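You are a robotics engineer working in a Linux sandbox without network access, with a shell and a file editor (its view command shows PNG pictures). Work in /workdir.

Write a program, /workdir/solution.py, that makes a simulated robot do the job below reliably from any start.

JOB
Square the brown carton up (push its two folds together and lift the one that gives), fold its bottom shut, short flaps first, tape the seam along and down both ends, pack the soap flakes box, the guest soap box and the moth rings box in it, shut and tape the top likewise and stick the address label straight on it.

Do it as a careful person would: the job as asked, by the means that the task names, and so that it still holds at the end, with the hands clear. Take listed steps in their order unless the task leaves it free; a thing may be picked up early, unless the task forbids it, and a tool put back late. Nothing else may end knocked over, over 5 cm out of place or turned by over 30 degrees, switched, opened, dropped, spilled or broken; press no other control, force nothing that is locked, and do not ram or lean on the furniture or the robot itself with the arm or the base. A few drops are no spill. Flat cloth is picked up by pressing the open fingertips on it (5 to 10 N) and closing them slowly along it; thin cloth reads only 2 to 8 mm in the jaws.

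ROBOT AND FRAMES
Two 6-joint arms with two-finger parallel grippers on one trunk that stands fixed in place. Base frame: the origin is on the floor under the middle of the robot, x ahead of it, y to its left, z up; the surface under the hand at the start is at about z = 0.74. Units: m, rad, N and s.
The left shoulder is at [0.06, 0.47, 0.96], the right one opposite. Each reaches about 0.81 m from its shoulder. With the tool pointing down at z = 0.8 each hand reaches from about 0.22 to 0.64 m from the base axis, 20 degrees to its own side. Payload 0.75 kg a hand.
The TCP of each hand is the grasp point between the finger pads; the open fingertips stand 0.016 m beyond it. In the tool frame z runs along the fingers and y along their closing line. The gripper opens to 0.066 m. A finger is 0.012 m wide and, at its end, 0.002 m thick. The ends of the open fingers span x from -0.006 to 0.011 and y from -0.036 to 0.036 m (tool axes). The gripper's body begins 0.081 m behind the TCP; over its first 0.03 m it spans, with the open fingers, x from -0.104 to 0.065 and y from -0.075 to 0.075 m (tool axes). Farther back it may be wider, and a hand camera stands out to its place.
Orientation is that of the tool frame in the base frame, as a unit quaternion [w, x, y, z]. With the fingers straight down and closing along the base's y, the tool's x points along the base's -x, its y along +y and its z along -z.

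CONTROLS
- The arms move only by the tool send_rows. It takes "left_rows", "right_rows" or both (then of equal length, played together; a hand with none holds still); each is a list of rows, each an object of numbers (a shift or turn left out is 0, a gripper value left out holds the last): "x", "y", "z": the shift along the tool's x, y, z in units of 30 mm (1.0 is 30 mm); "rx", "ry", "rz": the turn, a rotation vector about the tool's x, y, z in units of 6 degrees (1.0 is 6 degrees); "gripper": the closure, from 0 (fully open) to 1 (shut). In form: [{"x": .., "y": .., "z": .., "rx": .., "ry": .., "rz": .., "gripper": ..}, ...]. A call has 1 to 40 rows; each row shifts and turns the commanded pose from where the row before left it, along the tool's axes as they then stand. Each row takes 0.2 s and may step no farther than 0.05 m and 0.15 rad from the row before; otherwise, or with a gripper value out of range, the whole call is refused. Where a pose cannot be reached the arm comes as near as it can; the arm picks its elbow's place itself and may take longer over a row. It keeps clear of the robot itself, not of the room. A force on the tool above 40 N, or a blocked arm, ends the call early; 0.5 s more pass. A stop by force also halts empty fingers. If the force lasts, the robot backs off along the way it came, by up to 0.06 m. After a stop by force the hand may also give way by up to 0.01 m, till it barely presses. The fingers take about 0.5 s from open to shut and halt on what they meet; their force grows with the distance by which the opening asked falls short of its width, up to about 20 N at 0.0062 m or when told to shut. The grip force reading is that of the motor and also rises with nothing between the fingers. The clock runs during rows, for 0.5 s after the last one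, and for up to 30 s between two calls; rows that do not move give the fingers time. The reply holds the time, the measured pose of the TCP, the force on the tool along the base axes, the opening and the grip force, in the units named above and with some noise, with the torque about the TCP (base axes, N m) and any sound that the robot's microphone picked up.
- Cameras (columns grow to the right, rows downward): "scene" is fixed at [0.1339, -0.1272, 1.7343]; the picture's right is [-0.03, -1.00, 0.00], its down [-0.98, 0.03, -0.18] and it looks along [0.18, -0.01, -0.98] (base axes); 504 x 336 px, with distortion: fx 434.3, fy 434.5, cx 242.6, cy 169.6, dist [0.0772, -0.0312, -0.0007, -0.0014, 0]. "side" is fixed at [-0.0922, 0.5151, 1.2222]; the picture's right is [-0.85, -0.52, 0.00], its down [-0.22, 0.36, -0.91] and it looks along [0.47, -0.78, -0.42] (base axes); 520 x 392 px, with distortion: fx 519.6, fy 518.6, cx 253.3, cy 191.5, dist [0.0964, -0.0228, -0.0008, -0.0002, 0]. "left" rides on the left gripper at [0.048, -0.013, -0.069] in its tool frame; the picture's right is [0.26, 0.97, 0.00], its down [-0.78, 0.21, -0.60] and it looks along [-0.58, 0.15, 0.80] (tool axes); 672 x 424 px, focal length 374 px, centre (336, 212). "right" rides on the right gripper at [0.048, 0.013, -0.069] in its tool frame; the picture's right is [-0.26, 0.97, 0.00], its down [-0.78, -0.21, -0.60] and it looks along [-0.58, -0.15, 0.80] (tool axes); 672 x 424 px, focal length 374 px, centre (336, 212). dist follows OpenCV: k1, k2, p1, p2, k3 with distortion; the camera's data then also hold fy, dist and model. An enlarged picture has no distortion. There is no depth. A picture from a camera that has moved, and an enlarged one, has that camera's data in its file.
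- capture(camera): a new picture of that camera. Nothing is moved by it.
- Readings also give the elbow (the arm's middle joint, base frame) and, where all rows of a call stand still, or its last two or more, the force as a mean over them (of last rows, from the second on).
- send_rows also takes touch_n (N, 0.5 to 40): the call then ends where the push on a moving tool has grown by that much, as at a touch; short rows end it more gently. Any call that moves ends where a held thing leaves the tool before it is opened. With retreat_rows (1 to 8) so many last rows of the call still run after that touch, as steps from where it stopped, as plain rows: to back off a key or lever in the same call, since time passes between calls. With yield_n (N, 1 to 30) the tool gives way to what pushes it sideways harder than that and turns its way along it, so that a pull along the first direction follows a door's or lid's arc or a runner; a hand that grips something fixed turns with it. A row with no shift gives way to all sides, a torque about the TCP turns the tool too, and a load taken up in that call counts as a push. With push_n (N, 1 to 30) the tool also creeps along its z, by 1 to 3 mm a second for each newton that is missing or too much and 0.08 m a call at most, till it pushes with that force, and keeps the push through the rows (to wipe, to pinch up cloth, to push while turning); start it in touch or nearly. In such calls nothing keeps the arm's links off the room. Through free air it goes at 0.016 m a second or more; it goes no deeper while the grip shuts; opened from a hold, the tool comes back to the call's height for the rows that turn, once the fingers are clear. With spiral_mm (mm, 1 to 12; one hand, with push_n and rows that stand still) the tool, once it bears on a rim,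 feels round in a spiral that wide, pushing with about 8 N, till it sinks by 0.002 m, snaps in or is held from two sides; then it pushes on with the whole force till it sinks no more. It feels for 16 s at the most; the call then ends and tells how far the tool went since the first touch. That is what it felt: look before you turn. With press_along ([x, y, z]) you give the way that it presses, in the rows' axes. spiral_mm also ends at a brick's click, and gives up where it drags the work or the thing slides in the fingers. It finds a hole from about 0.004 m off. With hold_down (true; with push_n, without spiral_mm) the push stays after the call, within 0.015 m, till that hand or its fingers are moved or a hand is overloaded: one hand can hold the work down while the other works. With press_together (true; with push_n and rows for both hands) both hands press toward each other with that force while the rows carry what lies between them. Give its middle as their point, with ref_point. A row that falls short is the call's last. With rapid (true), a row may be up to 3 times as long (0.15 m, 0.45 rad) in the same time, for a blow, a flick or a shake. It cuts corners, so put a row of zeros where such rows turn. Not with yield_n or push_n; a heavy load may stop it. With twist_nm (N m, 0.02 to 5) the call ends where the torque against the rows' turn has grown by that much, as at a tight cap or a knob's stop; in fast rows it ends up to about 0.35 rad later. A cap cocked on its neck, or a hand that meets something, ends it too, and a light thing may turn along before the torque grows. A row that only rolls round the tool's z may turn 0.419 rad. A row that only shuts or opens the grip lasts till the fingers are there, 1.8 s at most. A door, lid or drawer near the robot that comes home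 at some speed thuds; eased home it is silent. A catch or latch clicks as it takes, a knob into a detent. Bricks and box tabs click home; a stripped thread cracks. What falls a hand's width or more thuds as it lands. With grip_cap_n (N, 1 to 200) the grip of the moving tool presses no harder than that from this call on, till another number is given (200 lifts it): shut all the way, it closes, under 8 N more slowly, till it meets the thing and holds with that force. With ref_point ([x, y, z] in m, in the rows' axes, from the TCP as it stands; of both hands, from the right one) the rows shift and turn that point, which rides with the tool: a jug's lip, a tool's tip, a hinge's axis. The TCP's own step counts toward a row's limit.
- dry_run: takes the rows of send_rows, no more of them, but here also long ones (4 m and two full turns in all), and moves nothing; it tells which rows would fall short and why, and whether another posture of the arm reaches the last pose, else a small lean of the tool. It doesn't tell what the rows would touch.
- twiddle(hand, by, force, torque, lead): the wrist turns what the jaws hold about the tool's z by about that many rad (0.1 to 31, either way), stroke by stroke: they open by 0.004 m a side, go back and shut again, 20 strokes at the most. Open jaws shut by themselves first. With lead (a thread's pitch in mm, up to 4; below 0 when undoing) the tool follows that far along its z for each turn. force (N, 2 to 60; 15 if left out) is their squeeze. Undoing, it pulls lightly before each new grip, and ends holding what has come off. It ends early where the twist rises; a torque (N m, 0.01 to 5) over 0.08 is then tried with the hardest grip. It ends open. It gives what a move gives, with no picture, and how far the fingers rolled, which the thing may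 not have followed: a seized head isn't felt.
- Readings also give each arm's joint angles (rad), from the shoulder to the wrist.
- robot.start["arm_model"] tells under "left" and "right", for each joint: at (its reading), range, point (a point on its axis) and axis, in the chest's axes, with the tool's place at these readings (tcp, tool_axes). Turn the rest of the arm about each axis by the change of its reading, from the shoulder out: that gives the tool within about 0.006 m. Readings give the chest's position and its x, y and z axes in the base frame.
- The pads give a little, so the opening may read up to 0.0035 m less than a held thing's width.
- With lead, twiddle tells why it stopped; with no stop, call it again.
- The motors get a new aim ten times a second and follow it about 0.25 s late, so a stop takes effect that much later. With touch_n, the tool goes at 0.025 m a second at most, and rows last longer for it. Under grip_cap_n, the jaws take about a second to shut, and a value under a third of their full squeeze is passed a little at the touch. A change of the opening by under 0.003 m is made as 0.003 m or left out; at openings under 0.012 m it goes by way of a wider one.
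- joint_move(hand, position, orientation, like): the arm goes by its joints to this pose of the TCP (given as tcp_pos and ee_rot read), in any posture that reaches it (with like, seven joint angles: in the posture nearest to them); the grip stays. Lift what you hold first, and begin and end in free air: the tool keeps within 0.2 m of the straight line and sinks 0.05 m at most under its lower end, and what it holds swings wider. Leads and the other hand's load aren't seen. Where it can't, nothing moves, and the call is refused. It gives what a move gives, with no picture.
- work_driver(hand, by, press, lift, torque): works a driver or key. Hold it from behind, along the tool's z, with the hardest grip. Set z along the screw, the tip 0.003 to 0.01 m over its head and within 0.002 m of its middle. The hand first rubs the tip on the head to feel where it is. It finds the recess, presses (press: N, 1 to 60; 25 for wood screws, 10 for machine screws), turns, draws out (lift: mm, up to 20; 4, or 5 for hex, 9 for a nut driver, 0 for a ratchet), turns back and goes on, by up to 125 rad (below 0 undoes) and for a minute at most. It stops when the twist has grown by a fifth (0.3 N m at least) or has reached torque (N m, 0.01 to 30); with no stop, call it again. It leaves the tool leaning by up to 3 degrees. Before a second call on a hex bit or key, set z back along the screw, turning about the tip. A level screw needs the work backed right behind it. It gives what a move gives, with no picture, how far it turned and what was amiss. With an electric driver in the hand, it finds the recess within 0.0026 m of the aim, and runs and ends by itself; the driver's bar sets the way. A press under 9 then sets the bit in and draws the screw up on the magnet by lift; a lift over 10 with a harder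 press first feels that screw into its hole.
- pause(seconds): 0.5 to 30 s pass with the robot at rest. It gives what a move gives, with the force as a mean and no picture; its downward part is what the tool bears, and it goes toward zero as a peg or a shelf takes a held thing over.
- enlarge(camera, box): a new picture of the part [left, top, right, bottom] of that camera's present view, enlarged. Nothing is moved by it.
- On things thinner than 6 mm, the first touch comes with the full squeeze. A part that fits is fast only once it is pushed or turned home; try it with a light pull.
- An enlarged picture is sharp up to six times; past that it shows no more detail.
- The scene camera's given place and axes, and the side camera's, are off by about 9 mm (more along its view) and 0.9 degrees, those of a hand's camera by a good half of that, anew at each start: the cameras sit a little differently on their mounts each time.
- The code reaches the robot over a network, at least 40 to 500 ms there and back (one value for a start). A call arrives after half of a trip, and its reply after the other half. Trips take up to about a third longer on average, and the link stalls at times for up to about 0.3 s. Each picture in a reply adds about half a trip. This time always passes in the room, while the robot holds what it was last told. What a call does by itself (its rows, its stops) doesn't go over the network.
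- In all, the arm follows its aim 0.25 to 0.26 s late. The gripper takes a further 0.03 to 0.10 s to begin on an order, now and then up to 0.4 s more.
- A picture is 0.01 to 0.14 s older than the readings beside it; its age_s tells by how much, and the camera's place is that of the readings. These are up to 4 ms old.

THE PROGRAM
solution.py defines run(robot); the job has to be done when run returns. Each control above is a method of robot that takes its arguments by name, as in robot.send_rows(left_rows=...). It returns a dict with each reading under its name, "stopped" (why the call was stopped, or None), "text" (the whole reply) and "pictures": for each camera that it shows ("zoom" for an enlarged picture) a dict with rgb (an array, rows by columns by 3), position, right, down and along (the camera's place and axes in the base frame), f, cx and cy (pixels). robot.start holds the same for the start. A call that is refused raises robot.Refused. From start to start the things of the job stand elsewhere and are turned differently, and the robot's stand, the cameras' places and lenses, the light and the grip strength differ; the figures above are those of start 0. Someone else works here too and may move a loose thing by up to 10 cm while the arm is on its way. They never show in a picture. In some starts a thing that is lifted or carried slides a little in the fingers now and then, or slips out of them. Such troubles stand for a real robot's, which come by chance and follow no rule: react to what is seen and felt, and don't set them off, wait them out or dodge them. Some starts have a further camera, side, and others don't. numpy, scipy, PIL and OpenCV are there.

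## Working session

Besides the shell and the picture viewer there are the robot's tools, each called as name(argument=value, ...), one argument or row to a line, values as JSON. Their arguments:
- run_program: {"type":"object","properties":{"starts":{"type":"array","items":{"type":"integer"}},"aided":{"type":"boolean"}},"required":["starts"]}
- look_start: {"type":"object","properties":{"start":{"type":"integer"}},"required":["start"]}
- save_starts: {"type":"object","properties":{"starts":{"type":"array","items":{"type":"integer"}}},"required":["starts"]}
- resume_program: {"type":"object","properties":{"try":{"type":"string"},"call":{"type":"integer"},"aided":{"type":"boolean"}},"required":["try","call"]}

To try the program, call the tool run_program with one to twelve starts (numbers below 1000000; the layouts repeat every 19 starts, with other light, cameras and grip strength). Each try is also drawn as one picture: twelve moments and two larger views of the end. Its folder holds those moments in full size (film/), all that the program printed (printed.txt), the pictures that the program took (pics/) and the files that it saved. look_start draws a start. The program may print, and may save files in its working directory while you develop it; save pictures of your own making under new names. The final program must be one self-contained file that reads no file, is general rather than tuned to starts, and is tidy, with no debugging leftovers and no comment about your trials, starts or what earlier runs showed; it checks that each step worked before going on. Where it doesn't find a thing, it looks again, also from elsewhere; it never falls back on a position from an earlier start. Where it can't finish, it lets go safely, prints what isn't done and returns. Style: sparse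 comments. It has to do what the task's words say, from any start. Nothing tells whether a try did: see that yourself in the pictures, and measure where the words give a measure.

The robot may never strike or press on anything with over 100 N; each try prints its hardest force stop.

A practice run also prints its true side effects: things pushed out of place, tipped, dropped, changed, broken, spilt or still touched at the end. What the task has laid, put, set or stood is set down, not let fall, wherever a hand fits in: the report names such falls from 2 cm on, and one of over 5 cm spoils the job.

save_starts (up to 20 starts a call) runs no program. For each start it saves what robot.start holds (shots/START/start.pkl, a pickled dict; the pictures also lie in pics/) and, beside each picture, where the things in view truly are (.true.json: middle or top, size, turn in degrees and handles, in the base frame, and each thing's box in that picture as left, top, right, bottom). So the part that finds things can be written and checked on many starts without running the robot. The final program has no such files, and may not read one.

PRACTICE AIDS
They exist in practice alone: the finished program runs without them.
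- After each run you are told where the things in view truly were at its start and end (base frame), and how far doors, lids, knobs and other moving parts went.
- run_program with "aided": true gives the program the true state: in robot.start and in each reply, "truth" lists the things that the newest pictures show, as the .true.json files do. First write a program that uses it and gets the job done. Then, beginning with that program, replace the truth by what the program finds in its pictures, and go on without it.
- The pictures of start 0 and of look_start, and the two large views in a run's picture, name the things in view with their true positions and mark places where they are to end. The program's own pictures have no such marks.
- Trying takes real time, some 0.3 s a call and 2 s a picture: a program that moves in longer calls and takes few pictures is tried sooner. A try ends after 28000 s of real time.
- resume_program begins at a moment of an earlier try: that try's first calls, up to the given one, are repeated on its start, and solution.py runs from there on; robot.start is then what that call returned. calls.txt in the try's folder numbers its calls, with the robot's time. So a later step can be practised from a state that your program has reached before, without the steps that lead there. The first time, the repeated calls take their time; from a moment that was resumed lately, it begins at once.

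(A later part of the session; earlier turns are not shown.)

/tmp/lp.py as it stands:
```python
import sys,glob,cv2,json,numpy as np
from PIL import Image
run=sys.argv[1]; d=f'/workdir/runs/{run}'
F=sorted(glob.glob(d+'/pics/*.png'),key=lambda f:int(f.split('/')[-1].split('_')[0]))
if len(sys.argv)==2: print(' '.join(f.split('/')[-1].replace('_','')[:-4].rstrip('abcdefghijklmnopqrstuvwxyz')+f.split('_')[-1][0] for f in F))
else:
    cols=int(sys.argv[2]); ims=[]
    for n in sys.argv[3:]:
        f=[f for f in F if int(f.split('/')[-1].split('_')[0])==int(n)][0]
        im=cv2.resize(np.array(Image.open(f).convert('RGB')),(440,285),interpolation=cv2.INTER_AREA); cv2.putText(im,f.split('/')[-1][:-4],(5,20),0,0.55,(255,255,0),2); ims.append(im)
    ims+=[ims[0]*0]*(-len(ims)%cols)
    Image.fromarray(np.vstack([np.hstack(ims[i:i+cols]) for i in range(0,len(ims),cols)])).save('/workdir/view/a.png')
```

```bash
cd /workdir && python /tmp/lp.py 132_start172 | cut -c1-3000; echo; awk '{print $4}' runs/132_start172/calls.txt | sort | uniq -c; tail -2 runs/132_start172/calls.txt; sed -n 2330,2729p solution.py
```

```text
000s 000l 000r 000s 007z 008z 009z 010z 011z 012z 013z 014z 018r 022r 025r 029r 033r 036r 040r 044r 048r 052r 055r 060l 064l 068l 072l 076l 080l 083l 087l 092l 096l 099l 103l 104r 109z 110l 114z 115l 129z 130l 135z 136l 139z 140l 154z 155l 159z 161l 164z 165l 178z 179l 184z 185r 191z 192r 199z 200l 201r 210z 211l 212r 216z 217l 218r 240z 241l 242r 254z 255l 256r 262z 263l 264r 278z 279r 286z 287l 288r 293z 294l 295r 304z 305r 317z 318l 319r 326z 327l 328r 336z 341z 342l 343r 348z 349l 350r 360z 361l 362r 366z 367r 370z 371r 379z 380r 385z 386l 390z 391l 399z 401z 404z 405r 409z 410r 414z 415z 416z 417z 420z 421r 423z 424l 426z 428z 429l 434z 438z 439l 440r 444z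 445r 448z 449r 458z 459l 460r 468z 469r 472z 473r 476z 477r 486z 487l 488r 492z 493l 497z 498l 513z 514l 515r 519z 520l 521r 525z 526l 534z 536z 537l 539z 540l 542z 544z 545l 549z 552z 553l 557z 558l 559r 563z 564l 572z 575z 576l 578z 579l 581z 584z 585l 587z 588l 590z 591l 595z 599z 600l 604z 605l 606r 610z 611l 618z 621z 622l 624z 625l 627z 631z 632l 634z 635l 637z 638l 642z 645z 646l 650z 651l 652r 656z 657l 665z 668z 669l 671z 672l 674z 677z 678l 680z 681l 683z 684l 688z 691z 692l 696z 697l 698r 702z 703l 711z 713z 714l 716z 717l 719z 721z 722l 726z 729z 730l 734z 735l 736r 740z 741l 749z 751z 752l 754z 755l 757z 759z 760l 764z 767z 768l 772z 773l 774r 778z 779l 793z 794l 795r 799z 800l 801r 809z 810r 814z 815l 816r 825z 826l 827r 838z 846z 855z 863z 864l 865r 871z 872l 873r 877z 878l 879r 885z 886l 887r 889z 890l 891r 896z 897l 900z 901l 915z 917z 919z 923z 924l 927z 928l 941z 943z 948z 949l 952z 953l 966z 972z 981z 985z 986l 987r 993z 994l 995r 1003z 1004r 1015z 1016l 1017r 1024z 1025l 1026r 1036z 1041z 1042l 1043r 1047z 1048l 1057z 1058l 1061z 1062r 1065z 1066r 1074z 1075l 1076r 1080z 1081l 1086z 1087l 1102z 1103l 1104r 1108z 1109l 1110r 1114z 1115l 1128z 1129l 1130r 1134z 1135l 1136r 1145z 1146l 1147r 1151z 1152l 1153r 1156z 1157r 1163z 1164l 1165r 1167z 1168l 1169r 1172z 1173l 1174r 1180z 1181r 1185z 1186l 1187r 1214z 1215l 1216r 1218z 1219l 1220r

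    210 capture
    182 enlarge
     14 joint_move
    208 pause
    542 send_rows
1155 2178.7 s send_rows
1156 2183.7 s send_rows
        self.look(c)
        self.turned = None

    def put_back(self, strokes):
        """Takes the clamped carton back the way it came, and sets it down."""
        here = self.arms.goal(strokes[0].hand)
        done = max(1, np.argmin([steps_between(here, pose, 0.002, 0.02) for pose in strokes[0]['go']]))
        self.move({stroke.hand: stroke['go'][:done][::-1] for stroke in strokes}, 0.016, 0.105)
        self.do('clamp', *strokes, step=0.004)
        self.move({stroke.hand: stroke['near'][::-1] + stroke['start'] for stroke in strokes}, 0.01)

    def clear_table(self, strokes):
        """Raises fingertips that bear on the table, where they would stick."""
        for stroke in strokes:
            push = self.arms.force(stroke.hand)[2]
            if push > 7:
                stroke.variant = dict(stroke.variant, ease=0.0001 * (push + 3))
                self.do('down', stroke)

    def tighten(self, strokes):
        for squeeze in (-0.0038, -0.0055, -0.007, -0.0085):
            if (self.arms.force('left') - self.arms.force('right'))[1] > 2 * 23:
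                break
            for stroke in strokes:
                stroke.variant = dict(stroke.variant, squeeze=squeeze)
            self.do('clamp', *strokes)

    def square(self):
        """Opens the flat carton and holds it square until a short flap is folded in."""
        arms, c = self.arms, self.carton
        if c.wall > 75 and c.left > 25:
            return
        via, end = self.plan['stand'].thing, self.plan['bottom'].thing
        self.bring('square', lambda c: needs_to_square(self.room, c) + needs_to_carry(c.but(wall=85, left=45), via, end, 90))
        left, right = both = Stroke(stop_fold, 'left', c), Stroke(lift_fold, 'right', c)
        self.ready(*both)
        self.check(c)
        self.do('near', *both)
        self.bear('down', left, sweep(-0.003, 0.009, 0.003), 5)
        self.do('down', right, step=0.004)
        c.x, c.y, _ = c.at(-0.006, 0, 0)
        self.do('squeeze', *both, step=0.005)
        for one, other in zip(left['open'], right['open']):
            arms.correct('right', c.ex)
            self.move({'left': [one], 'right': [other]}, 0.008)
        arms.relax()
        ease = 0
        for i in range(0, len(left['upright']), 2):
            self.move({'left': left['upright'][i:i + 2], 'right': [raised(pose, ease) for pose in right['upright'][i:i + 2]]}, 0.012)
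            ease += 0.0005 * max(arms.force('right')[2] - 16, 0)
            if arms.force('right') @ c.ex > 28:
                raise Trouble('the carton does not open')
        c.wall = 90
        self.do('away', left, step=0.015)
        self.check(c)
        stroke = Stroke(brace, 'left', c)
        self.ready(stroke, busy=['right'])
        self.perform(stroke, near=0.02, fold=0.009, away=0.02)
        self.perform(right, lift=0.008, away=0.02)
        c.become(c, wall=84, left=44)
        self.look(c)
        if c.wall < 75:
            raise Trouble('the carton does not stay square')

    def stand(self, place):
        c, via, end = self.carton, self.plan['stand'].thing, self.plan[place].thing
        if c.lying:
            self.update()
            self.shift(best_of(self.room, [(0, 0), (0.002, 0.028)], lambda nearer: clamping(c, via, end, 90, nearer)).needs)

    def shut(self, place):
        """Folds the short flaps, keeps them down, and folds the long ones over them."""
        c, self.bare = self.carton, ['right', 'left']
        if min(c.near, c.far) > 30 and min(c.left, c.right) > 70:
            return
        self.bring(place, lambda c: needs_to_shut(self.room, c))
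        span = self.fold_shorts()
        self.fold_near_flap()
        hold = Stroke(hold_long, 'left', c)
        self.ready(hold, busy=['right'])
        self.check(c)
        self.perform(hold, near=0.012, fold=0.008)
        c.near = 90
        self.do('away', span, step=0.012)
        push = Stroke(push_long, 'right', c)
        self.ready(push, busy=['left'])
        self.check(c)
        self.perform(push, near=0.02, fold=0.008)
        self.do('away', hold, push, step=0.012)
        c.become(c, near=50, far=45, left=87, right=87)
        self.inspect()
        if min(c.near, c.far) < 30 or min(c.left, c.right) < 70:
            raise Trouble('the flaps stand open')

    def fold_shorts(self):
        c = self.carton
        left, right = both = Stroke(hold_short, 'left', c), Stroke(span_shorts, 'right', c)
        self.ready(*both)
        self.check(c)
        self.do('near', *both)
        if c.left > 30:
            self.perform(left, half=0.008, fold=0.008)
            c.become(c, wall=88, left=90)
            self.check(c)
            both = [right]
        self.perform(*both, half=0.008, fold=0.008)
        c.become(c, wall=90, left=90, right=90)
        if c.legs:
            self.check(c)
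        self.do('span', right, step=0.005, turn=0.05)
        self.do('away', left, step=0.012)
        return right

    def fold_near_flap(self):
        arms, c = self.arms, self.carton
        pinch = Stroke(pinch_long, 'left', c)
        self.ready(pinch, busy=['right'])
        if fit_flaps(c, self.check(c), self.cover(c), ['left']).left < 70:
            raise Trouble('the left flap is not held down')
        self.perform(pinch, near=0.02, around=0.015)
        arms.grip('left', 0)
        self.do('fold', pinch, step=0.008, turn=0.14)
        if arms.opening('left') > 0.012:
            raise Trouble('the long flap jams on a short one')
        self.do('back', pinch, step=0.01, turn=0.14)
        arms.grip('left', 0.03)
        self.do('away', pinch)
        c.near = 36

    def tape(self, place):
        """Lays two strips that overlap in the middle of the seam, and each again if it is not seen afterwards."""
        c = self.carton
        if self.gun_place and not self.held:
            self.return_gun()
        while self.bare:
            if self.held:
                self.steady_gun()
                if self.held.z > 0.032 or rate_all(self.room, needs_to_tape(self.room, c)) < -0.004:
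                    self.lay_gun()
            if not self.held:
                self.bring(place, lambda c: needs_to_tape(self.room, c))
                self.take_gun()
                self.steady_gun()
            self.tape_right() if self.bare[0] == 'right' else self.tape_left()
            del self.bare[0]
        self.return_gun()
        self.watch(c)
        self.bare = bare_ends(c, self.look(c))
        if self.bare:
            raise Trouble(f'tape is missing on the {" and ".join(self.bare)}')

    def take_gun(self):
        arms, gun = self.arms, self.gun
        stroke = taking(gun)
        self.ready(stroke)
        self.check(gun)
        self.do('near', stroke)
        self.check(gun)
        self.gun_place = self.gun_place or gun.but()
        self.do('around', stroke, step=0.012)
        arms.grip('right', 0)
        self.held = HeldGun(z=0.016)
        arms.load['right'] = self.held.load()
        self.do('lift', stroke, step=0.025)
        self.do('hang', stroke, turn=0.08)

    def measure_gun(self):
        """Finds how the gun sits in the hand, which the scene camera sees while it leans."""
        arms, held = self.arms, self.held
        if not self.grips('right', GUN_HANDLE):
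            raise Trouble('the tape gun is not in the hand')
        self.ready(Stroke(show_gun, 'right', self.carton, held))
        arms.pause()
        arms.load['right'], held.tool = NOTHING, arms.pose('right')
        views = self.views_of(held, 0.07)
        guesses = [held.but(x=0, z=z, swing=swing, give=-3) for z in sweep(0.016, 0.046, 0.01) for swing in sweep(-30, 30, 5)]
        fits = [fit for guess in guesses if (fit := refine(guess, views, held.doubts)).share > 0.3]
        if fits:
            # The gun seldom slides, and only outward.
            seen = max(fits, key=lambda fit: fit.share - min(7 * abs(fit.thing.z - held.z), 0.1)).thing
            held.become(seen, give=0, z=max(seen.z, held.z - 0.001))
        arms.load['right'] = held.load()
        if not fits:
            raise Trouble('the tape gun is not to be seen in the hand')

    def steady_gun(self):
        self.measure_gun()
        if abs(self.held.swing) > 12:
            stroke = Stroke(align_gun, 'right', self.gun, self.held)
            self.ready(stroke)
            self.do('tilt', stroke, turn=0.08)
            self.held.swing = 0
            self.measure_gun()

    def lay_gun(self):
        arms = self.arms
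        self.steady_gun()
        self.gun.become(self.gun_place, flipped=False, pitch=0)
        stroke = Stroke(lay_gun, 'right', self.gun, self.held.swing, self.held.z - 0.014)
        self.ready(stroke)
        self.perform(stroke, near=0.02, touch=0.004, lay=0.022)
        arms.grip('right', OPEN)
        arms.load['right'], self.held = NOTHING, None
        self.do('away', stroke)
        self.look(self.gun)

    def fetch_gun(self):
        """Tows a fallen gun to where it can be taken."""
        gun, home, leaflet = self.gun, self.gun_place, self.room.things['leaflet'][0]
        # If it lies where the leaflet stood, it has pushed that back.
        while gaps(gun.bulk()[None], leaflet).min() < 0:
            leaflet[:, 0] += 0.01 * X
        for near in (0.15, 0.25, 0.35, 1, 1):
            self.update()
            if (gun.pitch or norm(gun.at() - home.at()) < near) and rate(self.room, taking(gun)) > -0.004:
                return
            stroke = towing(self.room, gun, home)
            self.ready(stroke)
            self.check(gun)
            self.do('near', stroke)
            if gun.pitch:
                self.do('around', stroke, step=0.012)
                self.arms.grip(stroke.hand, 0)
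            else:
                self.bear('press', stroke, sweep(-0.003, 0.021, 0.003), 13)
            self.do('go', stroke, step=0.014)
            self.arms.grip(stroke.hand, OPEN)
            self.do('away', stroke)
            gun.become(stroke.things[1])
            if not self.still_near(gun):
                self.seek(gun, gun.variants())

    def return_gun(self):
        for _ in range(3):
            if self.held:
                self.lay_gun()
            if self.gun.distance(self.gun_place) < 0.03 and not self.gun.flipped and abs(wrap(self.gun.yaw - self.gun_place.yaw)) < 18:
                self.gun_place = None
                return
            self.fetch_gun()
            self.take_gun()
        raise Trouble('the tape gun does not come back to its place')

    def tape_right(self):
        arms, c = self.arms, self.carton
        hold, roll = Stroke(hold_end, 'left', c), Stroke(tape_right, 'right', c, self.held)
        self.ready(hold)
        self.check(c)
        self.perform(hold, near=0.02, press=0.008)
        c.become(c.flaps(90, 89))
        self.check(c)
        self.ready(roll, busy=['left'])
        self.do('near', roll)
        free = arms.lag('right', self.held.roller())
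        self.do('press', roll, step=0.004)
        # The less the carton holds the roller back, the deeper it has to press.
        roll.variant = dict(press=0.012 + np.clip(0.0135 - (arms.lag('right', self.held.roller()) - free)[2], 0, 0.006))
        self.perform(roll, top=0.009, edge=0.008)
        arms.heard, opening = '', arms.opening('right')
        for i, pose in enumerate(roll['land']):
            stuck = 'rip' in arms.heard
            self.move({'right': [pose]}, 0.004)
            if stuck or arms.opening('right') > opening + 0.0006:
                break
        self.move({'right': [roll['wall'][-1 - i]]}, 0.006)
        self.do('away', roll, step=0.015)
        self.do('away', hold, step=0.015)
        c.become(best_fit([c, c.flaps(88, 50)], self.look(c), self.cover(c)).thing)
        if min(c.near, c.far) < 75:
            raise Trouble('the tape does not hold the flaps')

    def tape_left(self):
        c = self.carton
        hold, roll = Stroke(hold_edge, 'left', c), Stroke(tape_left, 'right', c, self.held, enough=0.004)
        self.ready(hold)
        self.check(c)
        self.perform(hold, near=0.02, press=0.005)
        self.ready(roll, busy=['left'])
        self.perform(roll, near=0.015, press=0.004, wall=0.006, edge=0.005, land=0.005, top=0.009, away=0.015)
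        self.do('away', hold, step=0.012)
        self.look(c)

    def turn_over(self):
        via, end = self.plan['turn over'].thing, self.plan['top'].thing
        if self.carton.lying:
            self.stand('top')
        elif not self.carton.legs:
            self.bring('turn over', lambda c: needs_to_carry(c, via, end, 180))
            self.shift(clamping(self.carton, via, end, 180))

    def spread(self):
        """Bends the top flaps outward, so that the hand fits in between them."""
        c = self.carton
        self.bring('top', lambda c: needs_to_pack(self.room, c))
        for make, rests in ((spread_short, dict(left=-26, right=-26)), (spread_long, dict(near=-22, far=-22))):
            if max(getattr(c, side) for side in rests) > -14:
                both = [Stroke(make, hand, c) for hand in HANDS]
                self.ready(*both)
                self.check(c)
                self.perform(*both, near=0.02, enter=0.012, bend=0.008, away=0.018)
                c.become(c, **rests)
                self.look(c)
        if max(getattr(c, side) for side in SIDES) > -14:
            raise Trouble('the top flaps do not stay open')

    def pack(self, name):
        box, c = self.things[name], self.carton
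        if not c.holds(box):
            self.check(c)
            if rate(self.room, Stroke(pack_box, 'left', box, c)) < -0.002:
                self.bring('top', lambda c: [Stroke(pack_box, 'left', box, c)])
            self.handle(Stroke(pack_box, 'left', box, c), packed(box, c))
            self.rest('left')
            self.check(box)
        del self.things[name], self.room.things[name]

    def peel_label(self):
        arms, c = self.arms, self.carton
        self.pinch, arms.load['left'] = None, NOTHING
        self.rest('left')
        self.look(self.things['label feeder'])
        label = self.label()
        self.bring('label', lambda c: needs_to_label(self.room, c, label))
        take = Stroke(take_label, 'left', label, c.but())
        self.ready(take)
        self.check(c)
        self.check(label)
        self.do('near', take)
        self.check(label)
        self.do('around', take, step=0.008)
        arms.grip('left', 0)
        self.pinch, arms.load['left'] = take, solid(0.055 * Z, (0.05, 0.002, 0.05))
        self.perform(take, peel=0.008, go=0.02)

    def lay_label(self):
        """Lays the label's far end on the carton, and sets it right while it still lies loose. Gives its place."""
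        c, take, aim = self.carton, self.pinch, self.pinch.things[1]
        self.look(c)
        aim.become(c)
        spot, seen = label_spot(c), label_spot(c)
        for last in (False, False, True):
            self.move({'left': take['go'][-1:]})
            self.do('lay', take, step=0.008)
            self.look(seen)
            if last or seen.distance(spot) < 0.01 and abs(seen.yaw - spot.yaw) < 2.5:
                return seen
            aim.yaw += spot.yaw - seen.yaw
            aim.x, aim.y = (spot.at() + rot(Z, spot.yaw - seen.yaw) @ (aim.at() - seen.at()))[:2]
            seen.become(spot)

    def find_label(self):
        self.watch(self.carton)
        self.look(self.carton)
        seen = label_spot(self.carton)
        self.look(seen)
        return seen

    def stick_label(self):
        arms = self.arms
        if not self.pinch or self.still_near(self.label()):
            self.peel_label()
        elif len(arms.load['left']):
            self.room.travel('left', self.pinch.path[-1])
        press = Stroke(press_label, 'right', self.carton, self.lay_label() if len(arms.load['left']) else self.find_label())
        self.ready(press, busy=['left'] * len(arms.load['left']))
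        for i in range(4):
            self.perform(press, **{f'above {i}': 0.015, f'press {i}': 0.004})
            if len(arms.load['left']):
                arms.grip('left', 0.007)
                arms.load['left'] = NOTHING
                self.perform(self.pinch, out=0.005, away=0.02)
            self.do(f'lift {i}', press, step=0.008)
        self.do('away', press)

    def check_label(self):
        c, seen = self.carton, self.find_label()
        if abs(seen.yaw - label_spot(c).yaw) > 6 or not all(c.holds(Thing(x=x, y=y)) for x, y, _ in corners(seen.solids())[0]):
            raise RuntimeError('it is not straight on the carton')

    def steps(self):
        return [('find the things', self.prepare), ('stand the boxes aside', self.arrange),
                ('square the carton up', self.square), ('stand it on its head', self.stand, 'bottom'),
                ('fold the bottom shut', self.shut, 'bottom'), ('tape the bottom', self.tape, 'bottom tape'),
                ('turn the carton over', self.turn_over), ('spread the top flaps', self.spread),
                *((f'pack the {name}', self.pack, name) for name in BOXES),
                ('fold the top shut', self.shut, 'top'), ('tape the top', self.tape, 'top tape'),
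                ('stick the label on', self.stick_label), ('check the label', self.check_label),
                ('take the hands away', self.rest, *HANDS)]


def run(robot):
    job = Job(robot)
    steps = job.steps()
    for done, (what, step, *arguments) in enumerate(steps):
        try:
            job.attempt(step, *arguments)
        except Exception as error:
            print(f'Could not {what}: {error}.\nNot done: ' + '; '.join(name for name, *_ in steps[done:]))
            return job.give_up()
    print('The carton is packed, taped and labelled.')
```

```bash
cd /workdir && python /tmp/lp.py 132_start172 4 448 458 468 472 476 486 492 497 513 519 525 557 604 772 793 799; sed -n 400,440p runs/132_start172/calls.txt | tr '\n' ';' | cut -c1-1200
```

```text
400 773.5 s send_rows;401 774.8 s pause;402 775.0 s enlarge;403 775.5 s capture;404 778.3 s send_rows;405 780.0 s send_rows;406 782.1 s send_rows;407 785.3 s send_rows;408 788.5 s send_rows;409 789.8 s pause;410 791.0 s pause;411 791.3 s enlarge;412 791.7 s capture;413 792.1 s capture;414 797.4 s send_rows;415 802.2 s send_rows;416 803.9 s send_rows;417 807.7 s send_rows;418 809.3 s send_rows;419 811.9 s send_rows;420 813.1 s pause;421 813.4 s enlarge;422 813.8 s capture;423 815.6 s send_rows;424 816.9 s pause;425 817.2 s enlarge;426 817.6 s capture;427 820.1 s send_rows;428 821.4 s pause;429 821.7 s enlarge;430 822.1 s capture;431 824.7 s send_rows;432 825.9 s send_rows;433 831.7 s send_rows;434 837.8 s send_rows;435 842.1 s send_rows;436 843.3 s pause;437 844.6 s pause;438 844.9 s enlarge;439 845.3 s capture;440 845.7 s capture;
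```

View /workdir/view/a.png

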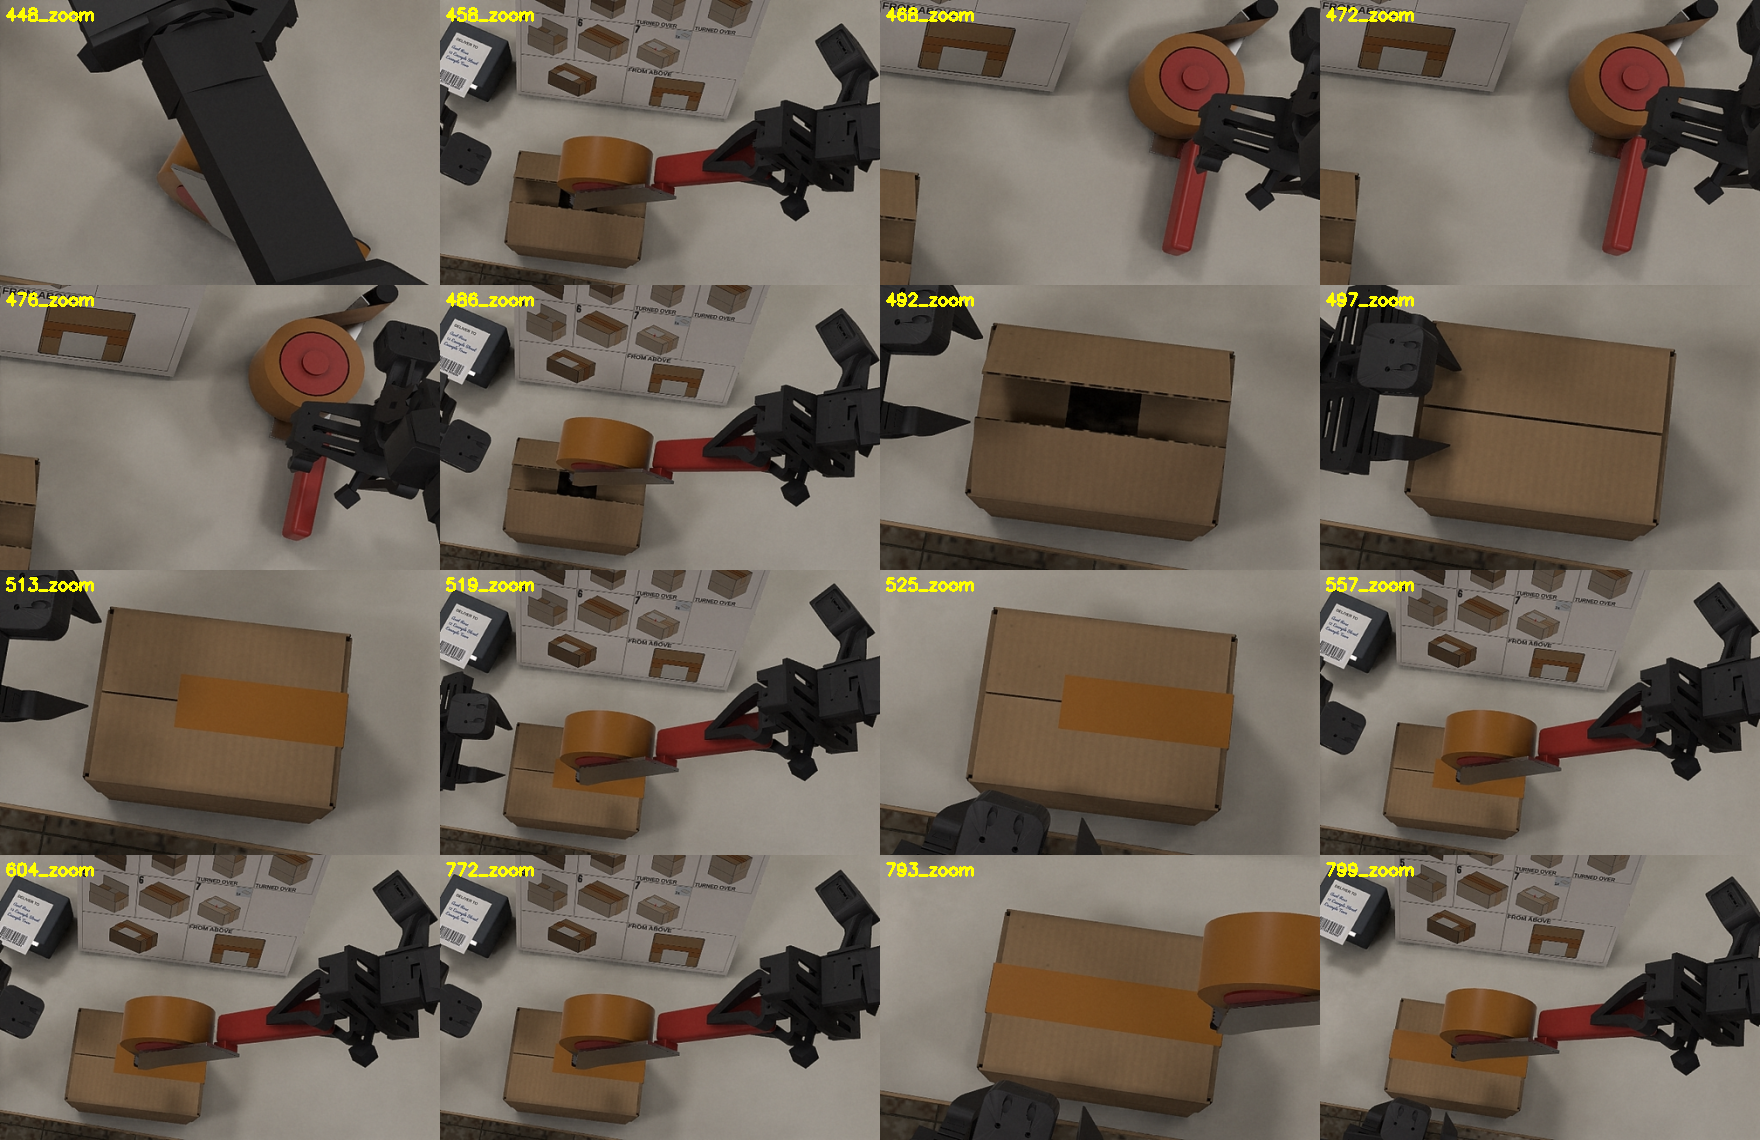

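```bash
cd /workdir && python /tmp/lp.py 132_start172 4 360 366 370 379 385 390 399 404 409 414 420 423 428 434 438 444 448 449 458 460; sed -n 350,400p runs/132_start172/calls.txt | tr '\n' ';' | cut -c1-1400; ls runs/132_start172/film
```

```text
350 691.0 s joint_move;351 694.8 s send_rows;352 699.4 s send_rows;353 701.5 s send_rows;354 702.7 s pause;355 703.0 s enlarge;356 704.5 s pause;357 704.9 s enlarge;358 706.3 s pause;359 706.5 s enlarge;360 706.9 s capture;361 708.7 s send_rows;362 712.5 s send_rows;363 713.7 s pause;364 714.0 s enlarge;365 714.4 s capture;366 716.1 s send_rows;367 720.0 s send_rows;368 721.3 s pause;369 721.6 s enlarge;370 722.0 s enlarge;371 722.5 s enlarge;372 722.8 s enlarge;373 731.2 s send_rows;374 732.5 s pause;375 732.8 s enlarge;376 733.2 s capture;377 735.5 s pause;378 735.8 s enlarge;379 736.2 s capture;380 737.6 s pause;381 737.9 s enlarge;382 739.3 s pause;383 739.6 s enlarge;384 740.0 s capture;385 741.6 s send_rows;386 746.7 s send_rows;387 748.0 s pause;388 748.3 s enlarge;389 753.3 s send_rows;390 758.2 s send_rows;391 759.5 s pause;392 759.8 s enlarge;393 760.2 s capture;394 760.6 s capture;395 764.6 s send_rows;396 769.5 s send_rows;397 770.7 s pause;398 771.0 s enlarge;399 771.4 s capture;400 773.5 s send_rows;
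00_0s.png
01_54s.png
02_120s.png
03_209s.png
04_341s.png
05_527s.png
06_747s.png
07_977s.png
08_1207s.png
09_1487s.png
10_1834s.png
11_2184s.png
```

View /workdir/view/a.png

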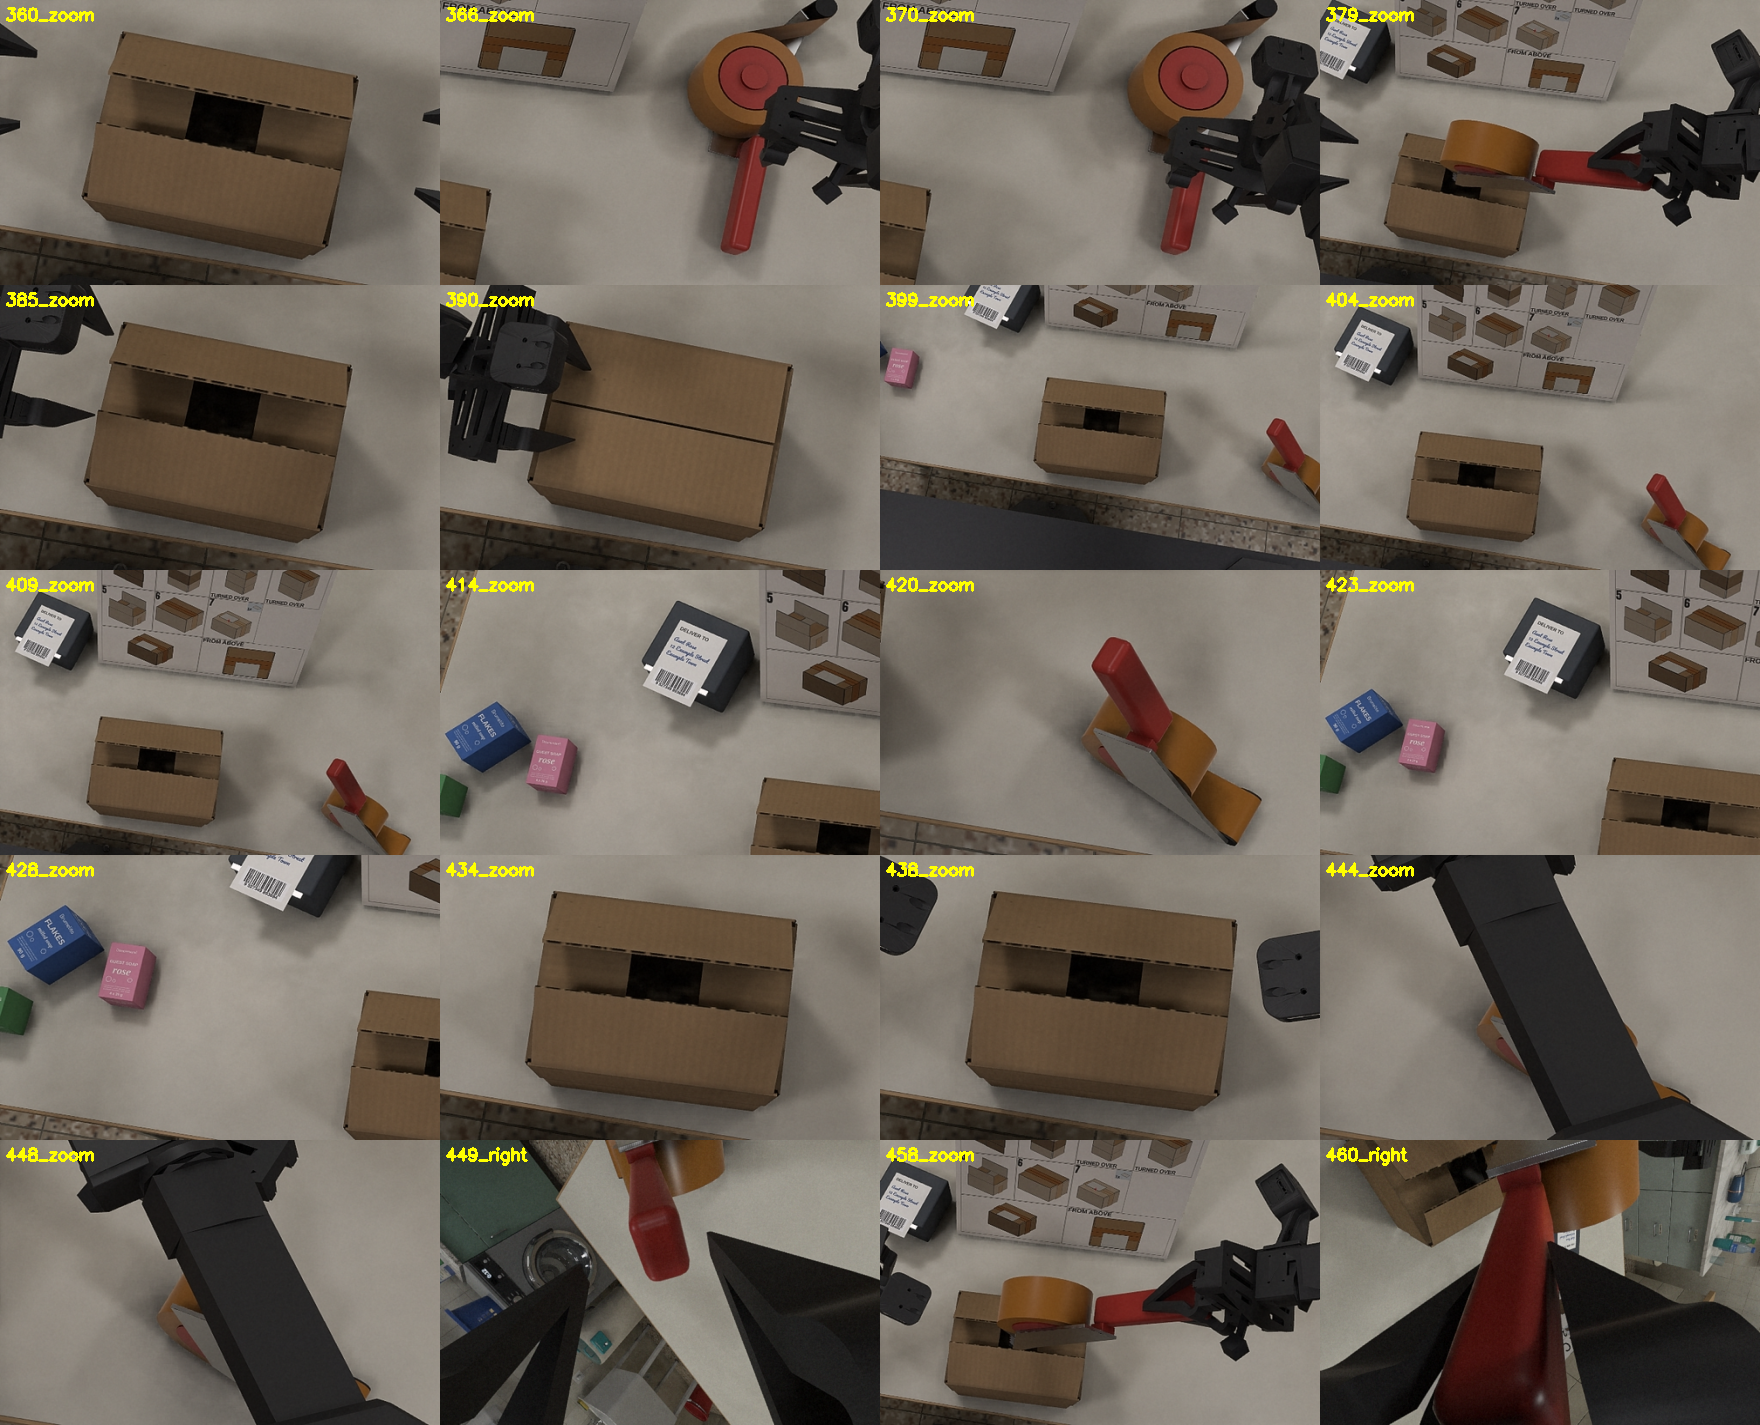

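```bash
cd /workdir && for s in 163 164 165 166 167 168 169 170 172 174; do echo "== $s calls $(wc -l < runs/132_start$s/calls.txt) $(tail -1 runs/132_start$s/calls.txt)"; grep -v "^The carton is" runs/132_start$s/printed.txt | cut -c1-100; done; python /tmp/lp.py 132_start163 | tr ' ' '\n' | grep z | tr -d z | tr '\n' ' '; echo; python /tmp/lp.py 132_start174 | tr ' ' '\n' | grep z | tr -d z | tr '\n' ' '
```

```text
== 163 calls 1251 1251 2012.9 s send_rows
Try 1 of 10: the carton has moved.
Try 2 of 10: no room for the right hand to work.
Try 3 of 10: the tape does not hold the flaps.
Try 4 of 10: the carton has moved.
Try 5 of 10: the tape does not hold the flaps.
Try 1 of 10: the soap flakes box is not in the hand.
== 164 calls 805 805 1502.3 s send_rows
== 165 calls 882 882 1850.3 s send_rows
Try 1 of 10: the soap flakes box has moved.
== 166 calls 798 798 1674.4 s send_rows
== 167 calls 806 806 1409.8 s send_rows
== 168 calls 800 800 1492.7 s send_rows
== 169 calls 793 793 1595.7 s send_rows
== 170 calls 839 839 1649.2 s send_rows
Try 1 of 10: the soap flakes box is not to be seen.
== 172 calls 1156 1156 2183.7 s send_rows
Try 1 of 10: the right hand was stopped on its way.
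Try 2 of 10: no room for the right hand to work.
Try 3 of 10: no room for the right hand to work.
Try 4 of 10: no room for the right hand to work.
Try 5 of 10: no room for the right hand to work.
Try 6 of 10: no room for the right hand to work.
Try 7 of 10: no room for the right hand to work.
== 174 calls 967 967 2014.4 s send_rows
Try 1 of 10: no room for the left hand to work.
Try 2 of 10: the carton is not to be seen.
006 007 008 009 010 011 012 013 108 112 127 133 137 151 157 161 176 183 194 200 224 238 248 264 273 287 294 301 312 327 337 349 354 361 374 379 385 395 403 407 413 415 417 420 423 428 432 437 445 450 459 465 467 469 472 475 480 484 489 497 503 512 521 526 541 546 551 562 569 573 579 602 607 609 611 614 617 622 626 631 639 645 650 652 654 657 660 666 669 674 680 690 696 711 716 720 730 734 740 762 770 772 774 777 780 785 788 793 798 804 822 828 833 849 855 864 870 881 896 906 914 920 929 933 940 944 954 956 958 961 964 967 972 978 982 988 993 1007 1009 1013 1017 1031 1033 1037 1041 1056 1061 1073 1077 1085 1095 1109 1118 1127 1133 1139 1152 1155 1160 1170 1176 1181 1200 1205 1211 1225 1231 1242 1248 1253 1260 1264 1268 1275 1280 1309 1313 
006 008 009 010 011 012 013 014 111 115 130 136 140 155 160 165 179 186 197 203 214 220 231 237 260 268 272 279 280 281 282 286 290 294 296 300 303 306 311 316 322 331 335 342 346 353 357 364 365 366 367 371 375 381 385 387 391 395 401 406 412 434 447 455 469 477 484 495 509 519 530 536 542 554 558 563 572 578 583 602 607 613 628 634 645 651 659 674 684 692 698 707 711 718 722 736 738 742 747 761 763 767 771 786 792 799 809 822 831 842 847 854 861 865 870 881 886 891 909 914 922 937 943 953 961 966 973 977 981 989 994 1022 1026 
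```

```bash
cd /workdir && sed -n 1970,2170p solution.py
```

```text
# ---------------------------------------------------------------- looking and moving on purpose

class Worker:
    """Keeps track of the things and carries out strokes."""

    def __init__(self, robot):
        self.arms = Arms(robot)
        self.room, self.eyes = Room(self.arms), Eyes(self.arms)
        self.things, self.held, self.tries = {}, None, 0

    def rest(self, *hands):
        """Takes hands high up beside their shoulders, out of the way."""
        self.update()
        for hand in hands:
            places = [vec(waist, -0.2, 1.35, 0, 1.9, waist) for waist in (-0.25, 0, 0.25)]
            self.room.travel(hand, max(places, key=lambda q: min(self.room.slack(hand, q[None], self.arms.tool_shape(hand)), 0.01)))

    def scan(self, hand, count):
        """Pictures of the table from well-spread postures."""
        random, goals, views = self.room.random, [], []
        while len(goals) < count:
            eye = random.uniform((0.15, -0.05, 1.0), (0.42, 0.4, 1.2)) * [1, -SIDE[hand], 1]
            target = vec(random.uniform(0.38, 0.6), 0.4 * eye[1] + random.uniform(-0.25, 0.1), 0.78)
            for q in postures(hand, [looking(hand, eye, target, rot(Z, random.uniform(0, 360)) @ X)])[:1]:
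                if abs(q[0, 3]) < 2 and q[0, 4] > 0.3 and q[0, 1] > -0.35 and self.room.slack(hand, q, hand_shape(hand, OPEN)) > 0.02:
                    goals.append(q[0])
        while goals:
            self.room.travel(hand, goals.pop(np.argmin(norm((goals - self.arms.aim[hand]) * LEVER))))
            self.arms.pause()
            views.append(self.eyes.take(hand))
        self.rest(hand)
        return views

    def calibrate(self):
        """Finds the errors of the joints and cameras; gives the calibrated views and the points seen in them."""
        arms, room, eyes = self.arms, self.room, self.eyes
        room.put('unseen', joined([block((0.17, -1, 0.7), (1, 1, 0.84)), block((0.5, -0.6, 0.7), (1, 0.3, 1.02))]), 0.03)
        if 'side' in eyes.fixed:
            room.put('side camera', solid(eyes.stated('side')[0], (0.02, 0.02, 0.02)), 0.015)
        self.rest(*HANDS)
        views = [view for name in eyes.fixed for view in eyes.quarters(name)]
        for count in (11, 6, 6):
            views += self.scan('right', count) + self.scan('left', count)
            fix, points, support = calibrate(views)
            if min(support['left'], support['right'], 8 * support['scene']) >= 500:
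                break
        arms.pause()
        views += [eyes.take(hand) for hand in HANDS]
        eyes.fix = fix
        eyes.white = {name: table_tint([view for view in views if view.name == name]) for name in fix}
        for hand in HANDS:
            arms.aim[hand] = arms.aim[hand] + fix[hand][6:] - arms.offset[hand]
            arms.offset[hand] = fix[hand][6:]
        for view in views:
            view.eye, view.axes = camera_pose(view.name, view.given, fix[view.name])
            view.white = eyes.white[view.name]
        return [view for view in views if view.name != 'side'], points

    def update(self):
        for name, thing in self.things.items():
            self.room.put(name, thing.bulk(), 0.015 if name in BOXES else 0.025)
        if self.held:
            self.room.put(self.held.name, NOTHING)

    def cover(self, thing):
        return joined(other.solids() for name, other in self.things.items()
                      if name != thing.name and not (self.held and name == self.held.name))

    def views_of(self, thing, border):
        """New pictures from all cameras that have a thing in sight."""
        self.arms.pause()
        points = corners(grown(thing.solids(), border)).reshape(-1, 3)
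        views = [self.eyes.around('scene', points)]
        for hand in HANDS:
            eye, axes = camera_pose(hand, self.arms.read_joints(hand), self.eyes.fix[hand])
            local = (points - eye) @ axes
            if ((np.abs(local[:, :2]) < local[:, 2:] * [0.85, 0.53]).all(1) & (local[:, 2] < 0.55)).mean() > 0.2:
                views.append(self.eyes.take(hand))
        return [view for view in views if view]

    def look(self, thing):
        """Fits a thing to new pictures, if need be to wider ones. Gives the pictures."""
        for border in (0.018, 0.13):
            views = self.views_of(thing, border)
            fit = locate(thing, views, self.cover(thing))
            if fit.share > 0.45:
                thing.become(fit.thing)
                self.update()
                return views
        raise Trouble(f'the {thing.name} is not to be seen')

    def check(self, thing):
        before = thing.but()
        views = self.look(thing)
        if thing.distance(before) > 0.025:
            raise Trouble(f'the {thing.name} has moved')
        return views

    def free_hands(self):
        return [hand for hand in HANDS if not len(self.arms.load[hand])]

    def watch(self, thing):
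        """Aims the cameras of the free hands at a thing, unless that means reaching far across the table."""
        self.update()
        for hand in self.free_hands():
            stroke = Stroke(watch, hand, thing)
            if SIDE[hand] * thing.middle()[1] < 0.27 and rate(self.room, stroke) > 0.008:
                self.ready(stroke)

    def still_near(self, thing):
        """Looks for a thing about its last place, from afar and then from close by."""
        for close in (False, True):
            if close:
                self.watch(thing)
            fit = locate(thing, self.views_of(thing, 0.1), self.cover(thing))
            if fit.share > 0.7:
                thing.become(fit.thing)
                return True

    def seek(self, thing, variants):
        """Looks for a thing all over the table, from more and more places."""
        views, cover = [], self.cover(thing)
        for spots in ((), (0.42, -0.5), (0.1, -0.2)):
            for y in spots:
                self.watch(thing.but(x=0.38, y=y))
                self.arms.pause()
                views += map(self.eyes.take, self.free_hands())
            self.rest(*HANDS)
            self.arms.pause()
            views += self.eyes.quarters('scene')
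            guess, share, _ = find(variants, views, 45, cover)
            if share > 0.35:
                self.watch(guess)
                fit = best_fit([guess, *guess.variants()], self.views_of(guess, 0.03), cover)
                if fit.share > 0.55:
                    return thing.become(fit.thing)
        raise Trouble(f'the {thing.name} is lost')

    def back_off(self):
        """Lets go of all but the tape gun, and draws the hands back along their fingers and upward."""
        arms = self.arms
        arms.relax()
        if self.held and not self.grips('right', GUN_HANDLE):
            self.held, arms.load['right'] = None, NOTHING
        self.update()
        for hand in reversed(HANDS):
            if arms.unsure[hand]:
                arms.swing(hand, arms.joints(hand))
            if hand in self.free_hands() and arms.opening(hand) > arms.width[hand] + 0.002:
                arms.grip(hand, min(arms.opening(hand) + 0.012, OPEN), grip_cap_n=200)
            pose, ways = arms.goal(hand), itertools.product((0.035, 0.018, 0), (0.06, 0.03))
            for back, up in ways if self.room.slack(hand, arms.aim[hand][None], arms.tool_shape(hand)) < 0.02 else ():
                track = [moved(pose, -back * pose[1][:, 2] + rise * Z) for rise in (0.003, up)]
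                q = nearest_posture(hand, track, arms.aim[hand])
                if q is not None and joint_room(q - arms.offset[hand]) > -0.02:
                    self.move({hand: track}, 0.008)
                    break

    def grips(self, hand, width):
        return abs(self.arms.opening(hand) + 0.001 - width) < 0.007

    def ready(self, *strokes, busy=()):
        """Brings hands to the starts of their strokes, and an idle hand out of their way."""
        arms, room = self.arms, self.room
        self.update()
        for stroke in strokes:
            if rate(room, stroke) < max(-0.009 - 0.005 * self.tries, -0.02):
                raise Trouble(f'no room for the {stroke.hand} hand to work')
        waiting = [hand for hand in HANDS if hand not in busy]
        for stroke in strokes:
            hand, other = stroke.hand, OTHER[stroke.hand]
            waiting.remove(hand)
            path = stroke.path if len(strokes) == 1 else stroke.path[:1]
            if other in waiting and gaps(arm_shape(hand, thinned(path), stroke.tool()), arms.shape(other)).min() < 0.045:
                self.rest(other)
            if not len(arms.load[hand]) and arms.width[hand] != stroke.make.width:
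                arms.grip(hand, stroke.make.width, grip_cap_n=200)
            room.travel(hand, stroke.path[0])

    def perform(self, *strokes, **steps):
        """Carries out the named phases, each in steps of the given length."""
        for phase, step in steps.items():
            self.do(phase, *strokes, step=step)

    def bear(self, phase, stroke, depths, push):
        """Goes deeper and deeper in a phase until the hand bears on what is below it."""
        free = self.arms.force(stroke.hand)[2]
        for depth in depths:
            stroke.variant = dict(stroke.variant, depth=depth)
            self.do(phase, stroke, step=0.004)
            if self.arms.force(stroke.hand)[2] > free + push:
                return

    def do(self, phase, *strokes, step=0.02, turn=0.12):
        self.move({stroke.hand: stroke[phase] for stroke in strokes}, step, turn)

    def move(self, tracks, step=0.02, turn=0.12):
        if not self.arms.move(tracks, step, turn):
            raise Trouble('a hand was stopped')
```

```bash
cd /workdir && python /tmp/lp.py 132_start163 5 374 385 395 403 407 413 423 445 459 465 475 497 512 526 551 573 579 602 607 626 639 645 674 696 720 740 762 770 798 822 && cp view/a.png view/b.png && python /tmp/lp.py 132_start174 5 237 260 268 272 279 281 286 294 303 311 322 335 346 357 364 371 381 391 406 412
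```

```text
(no output)
```

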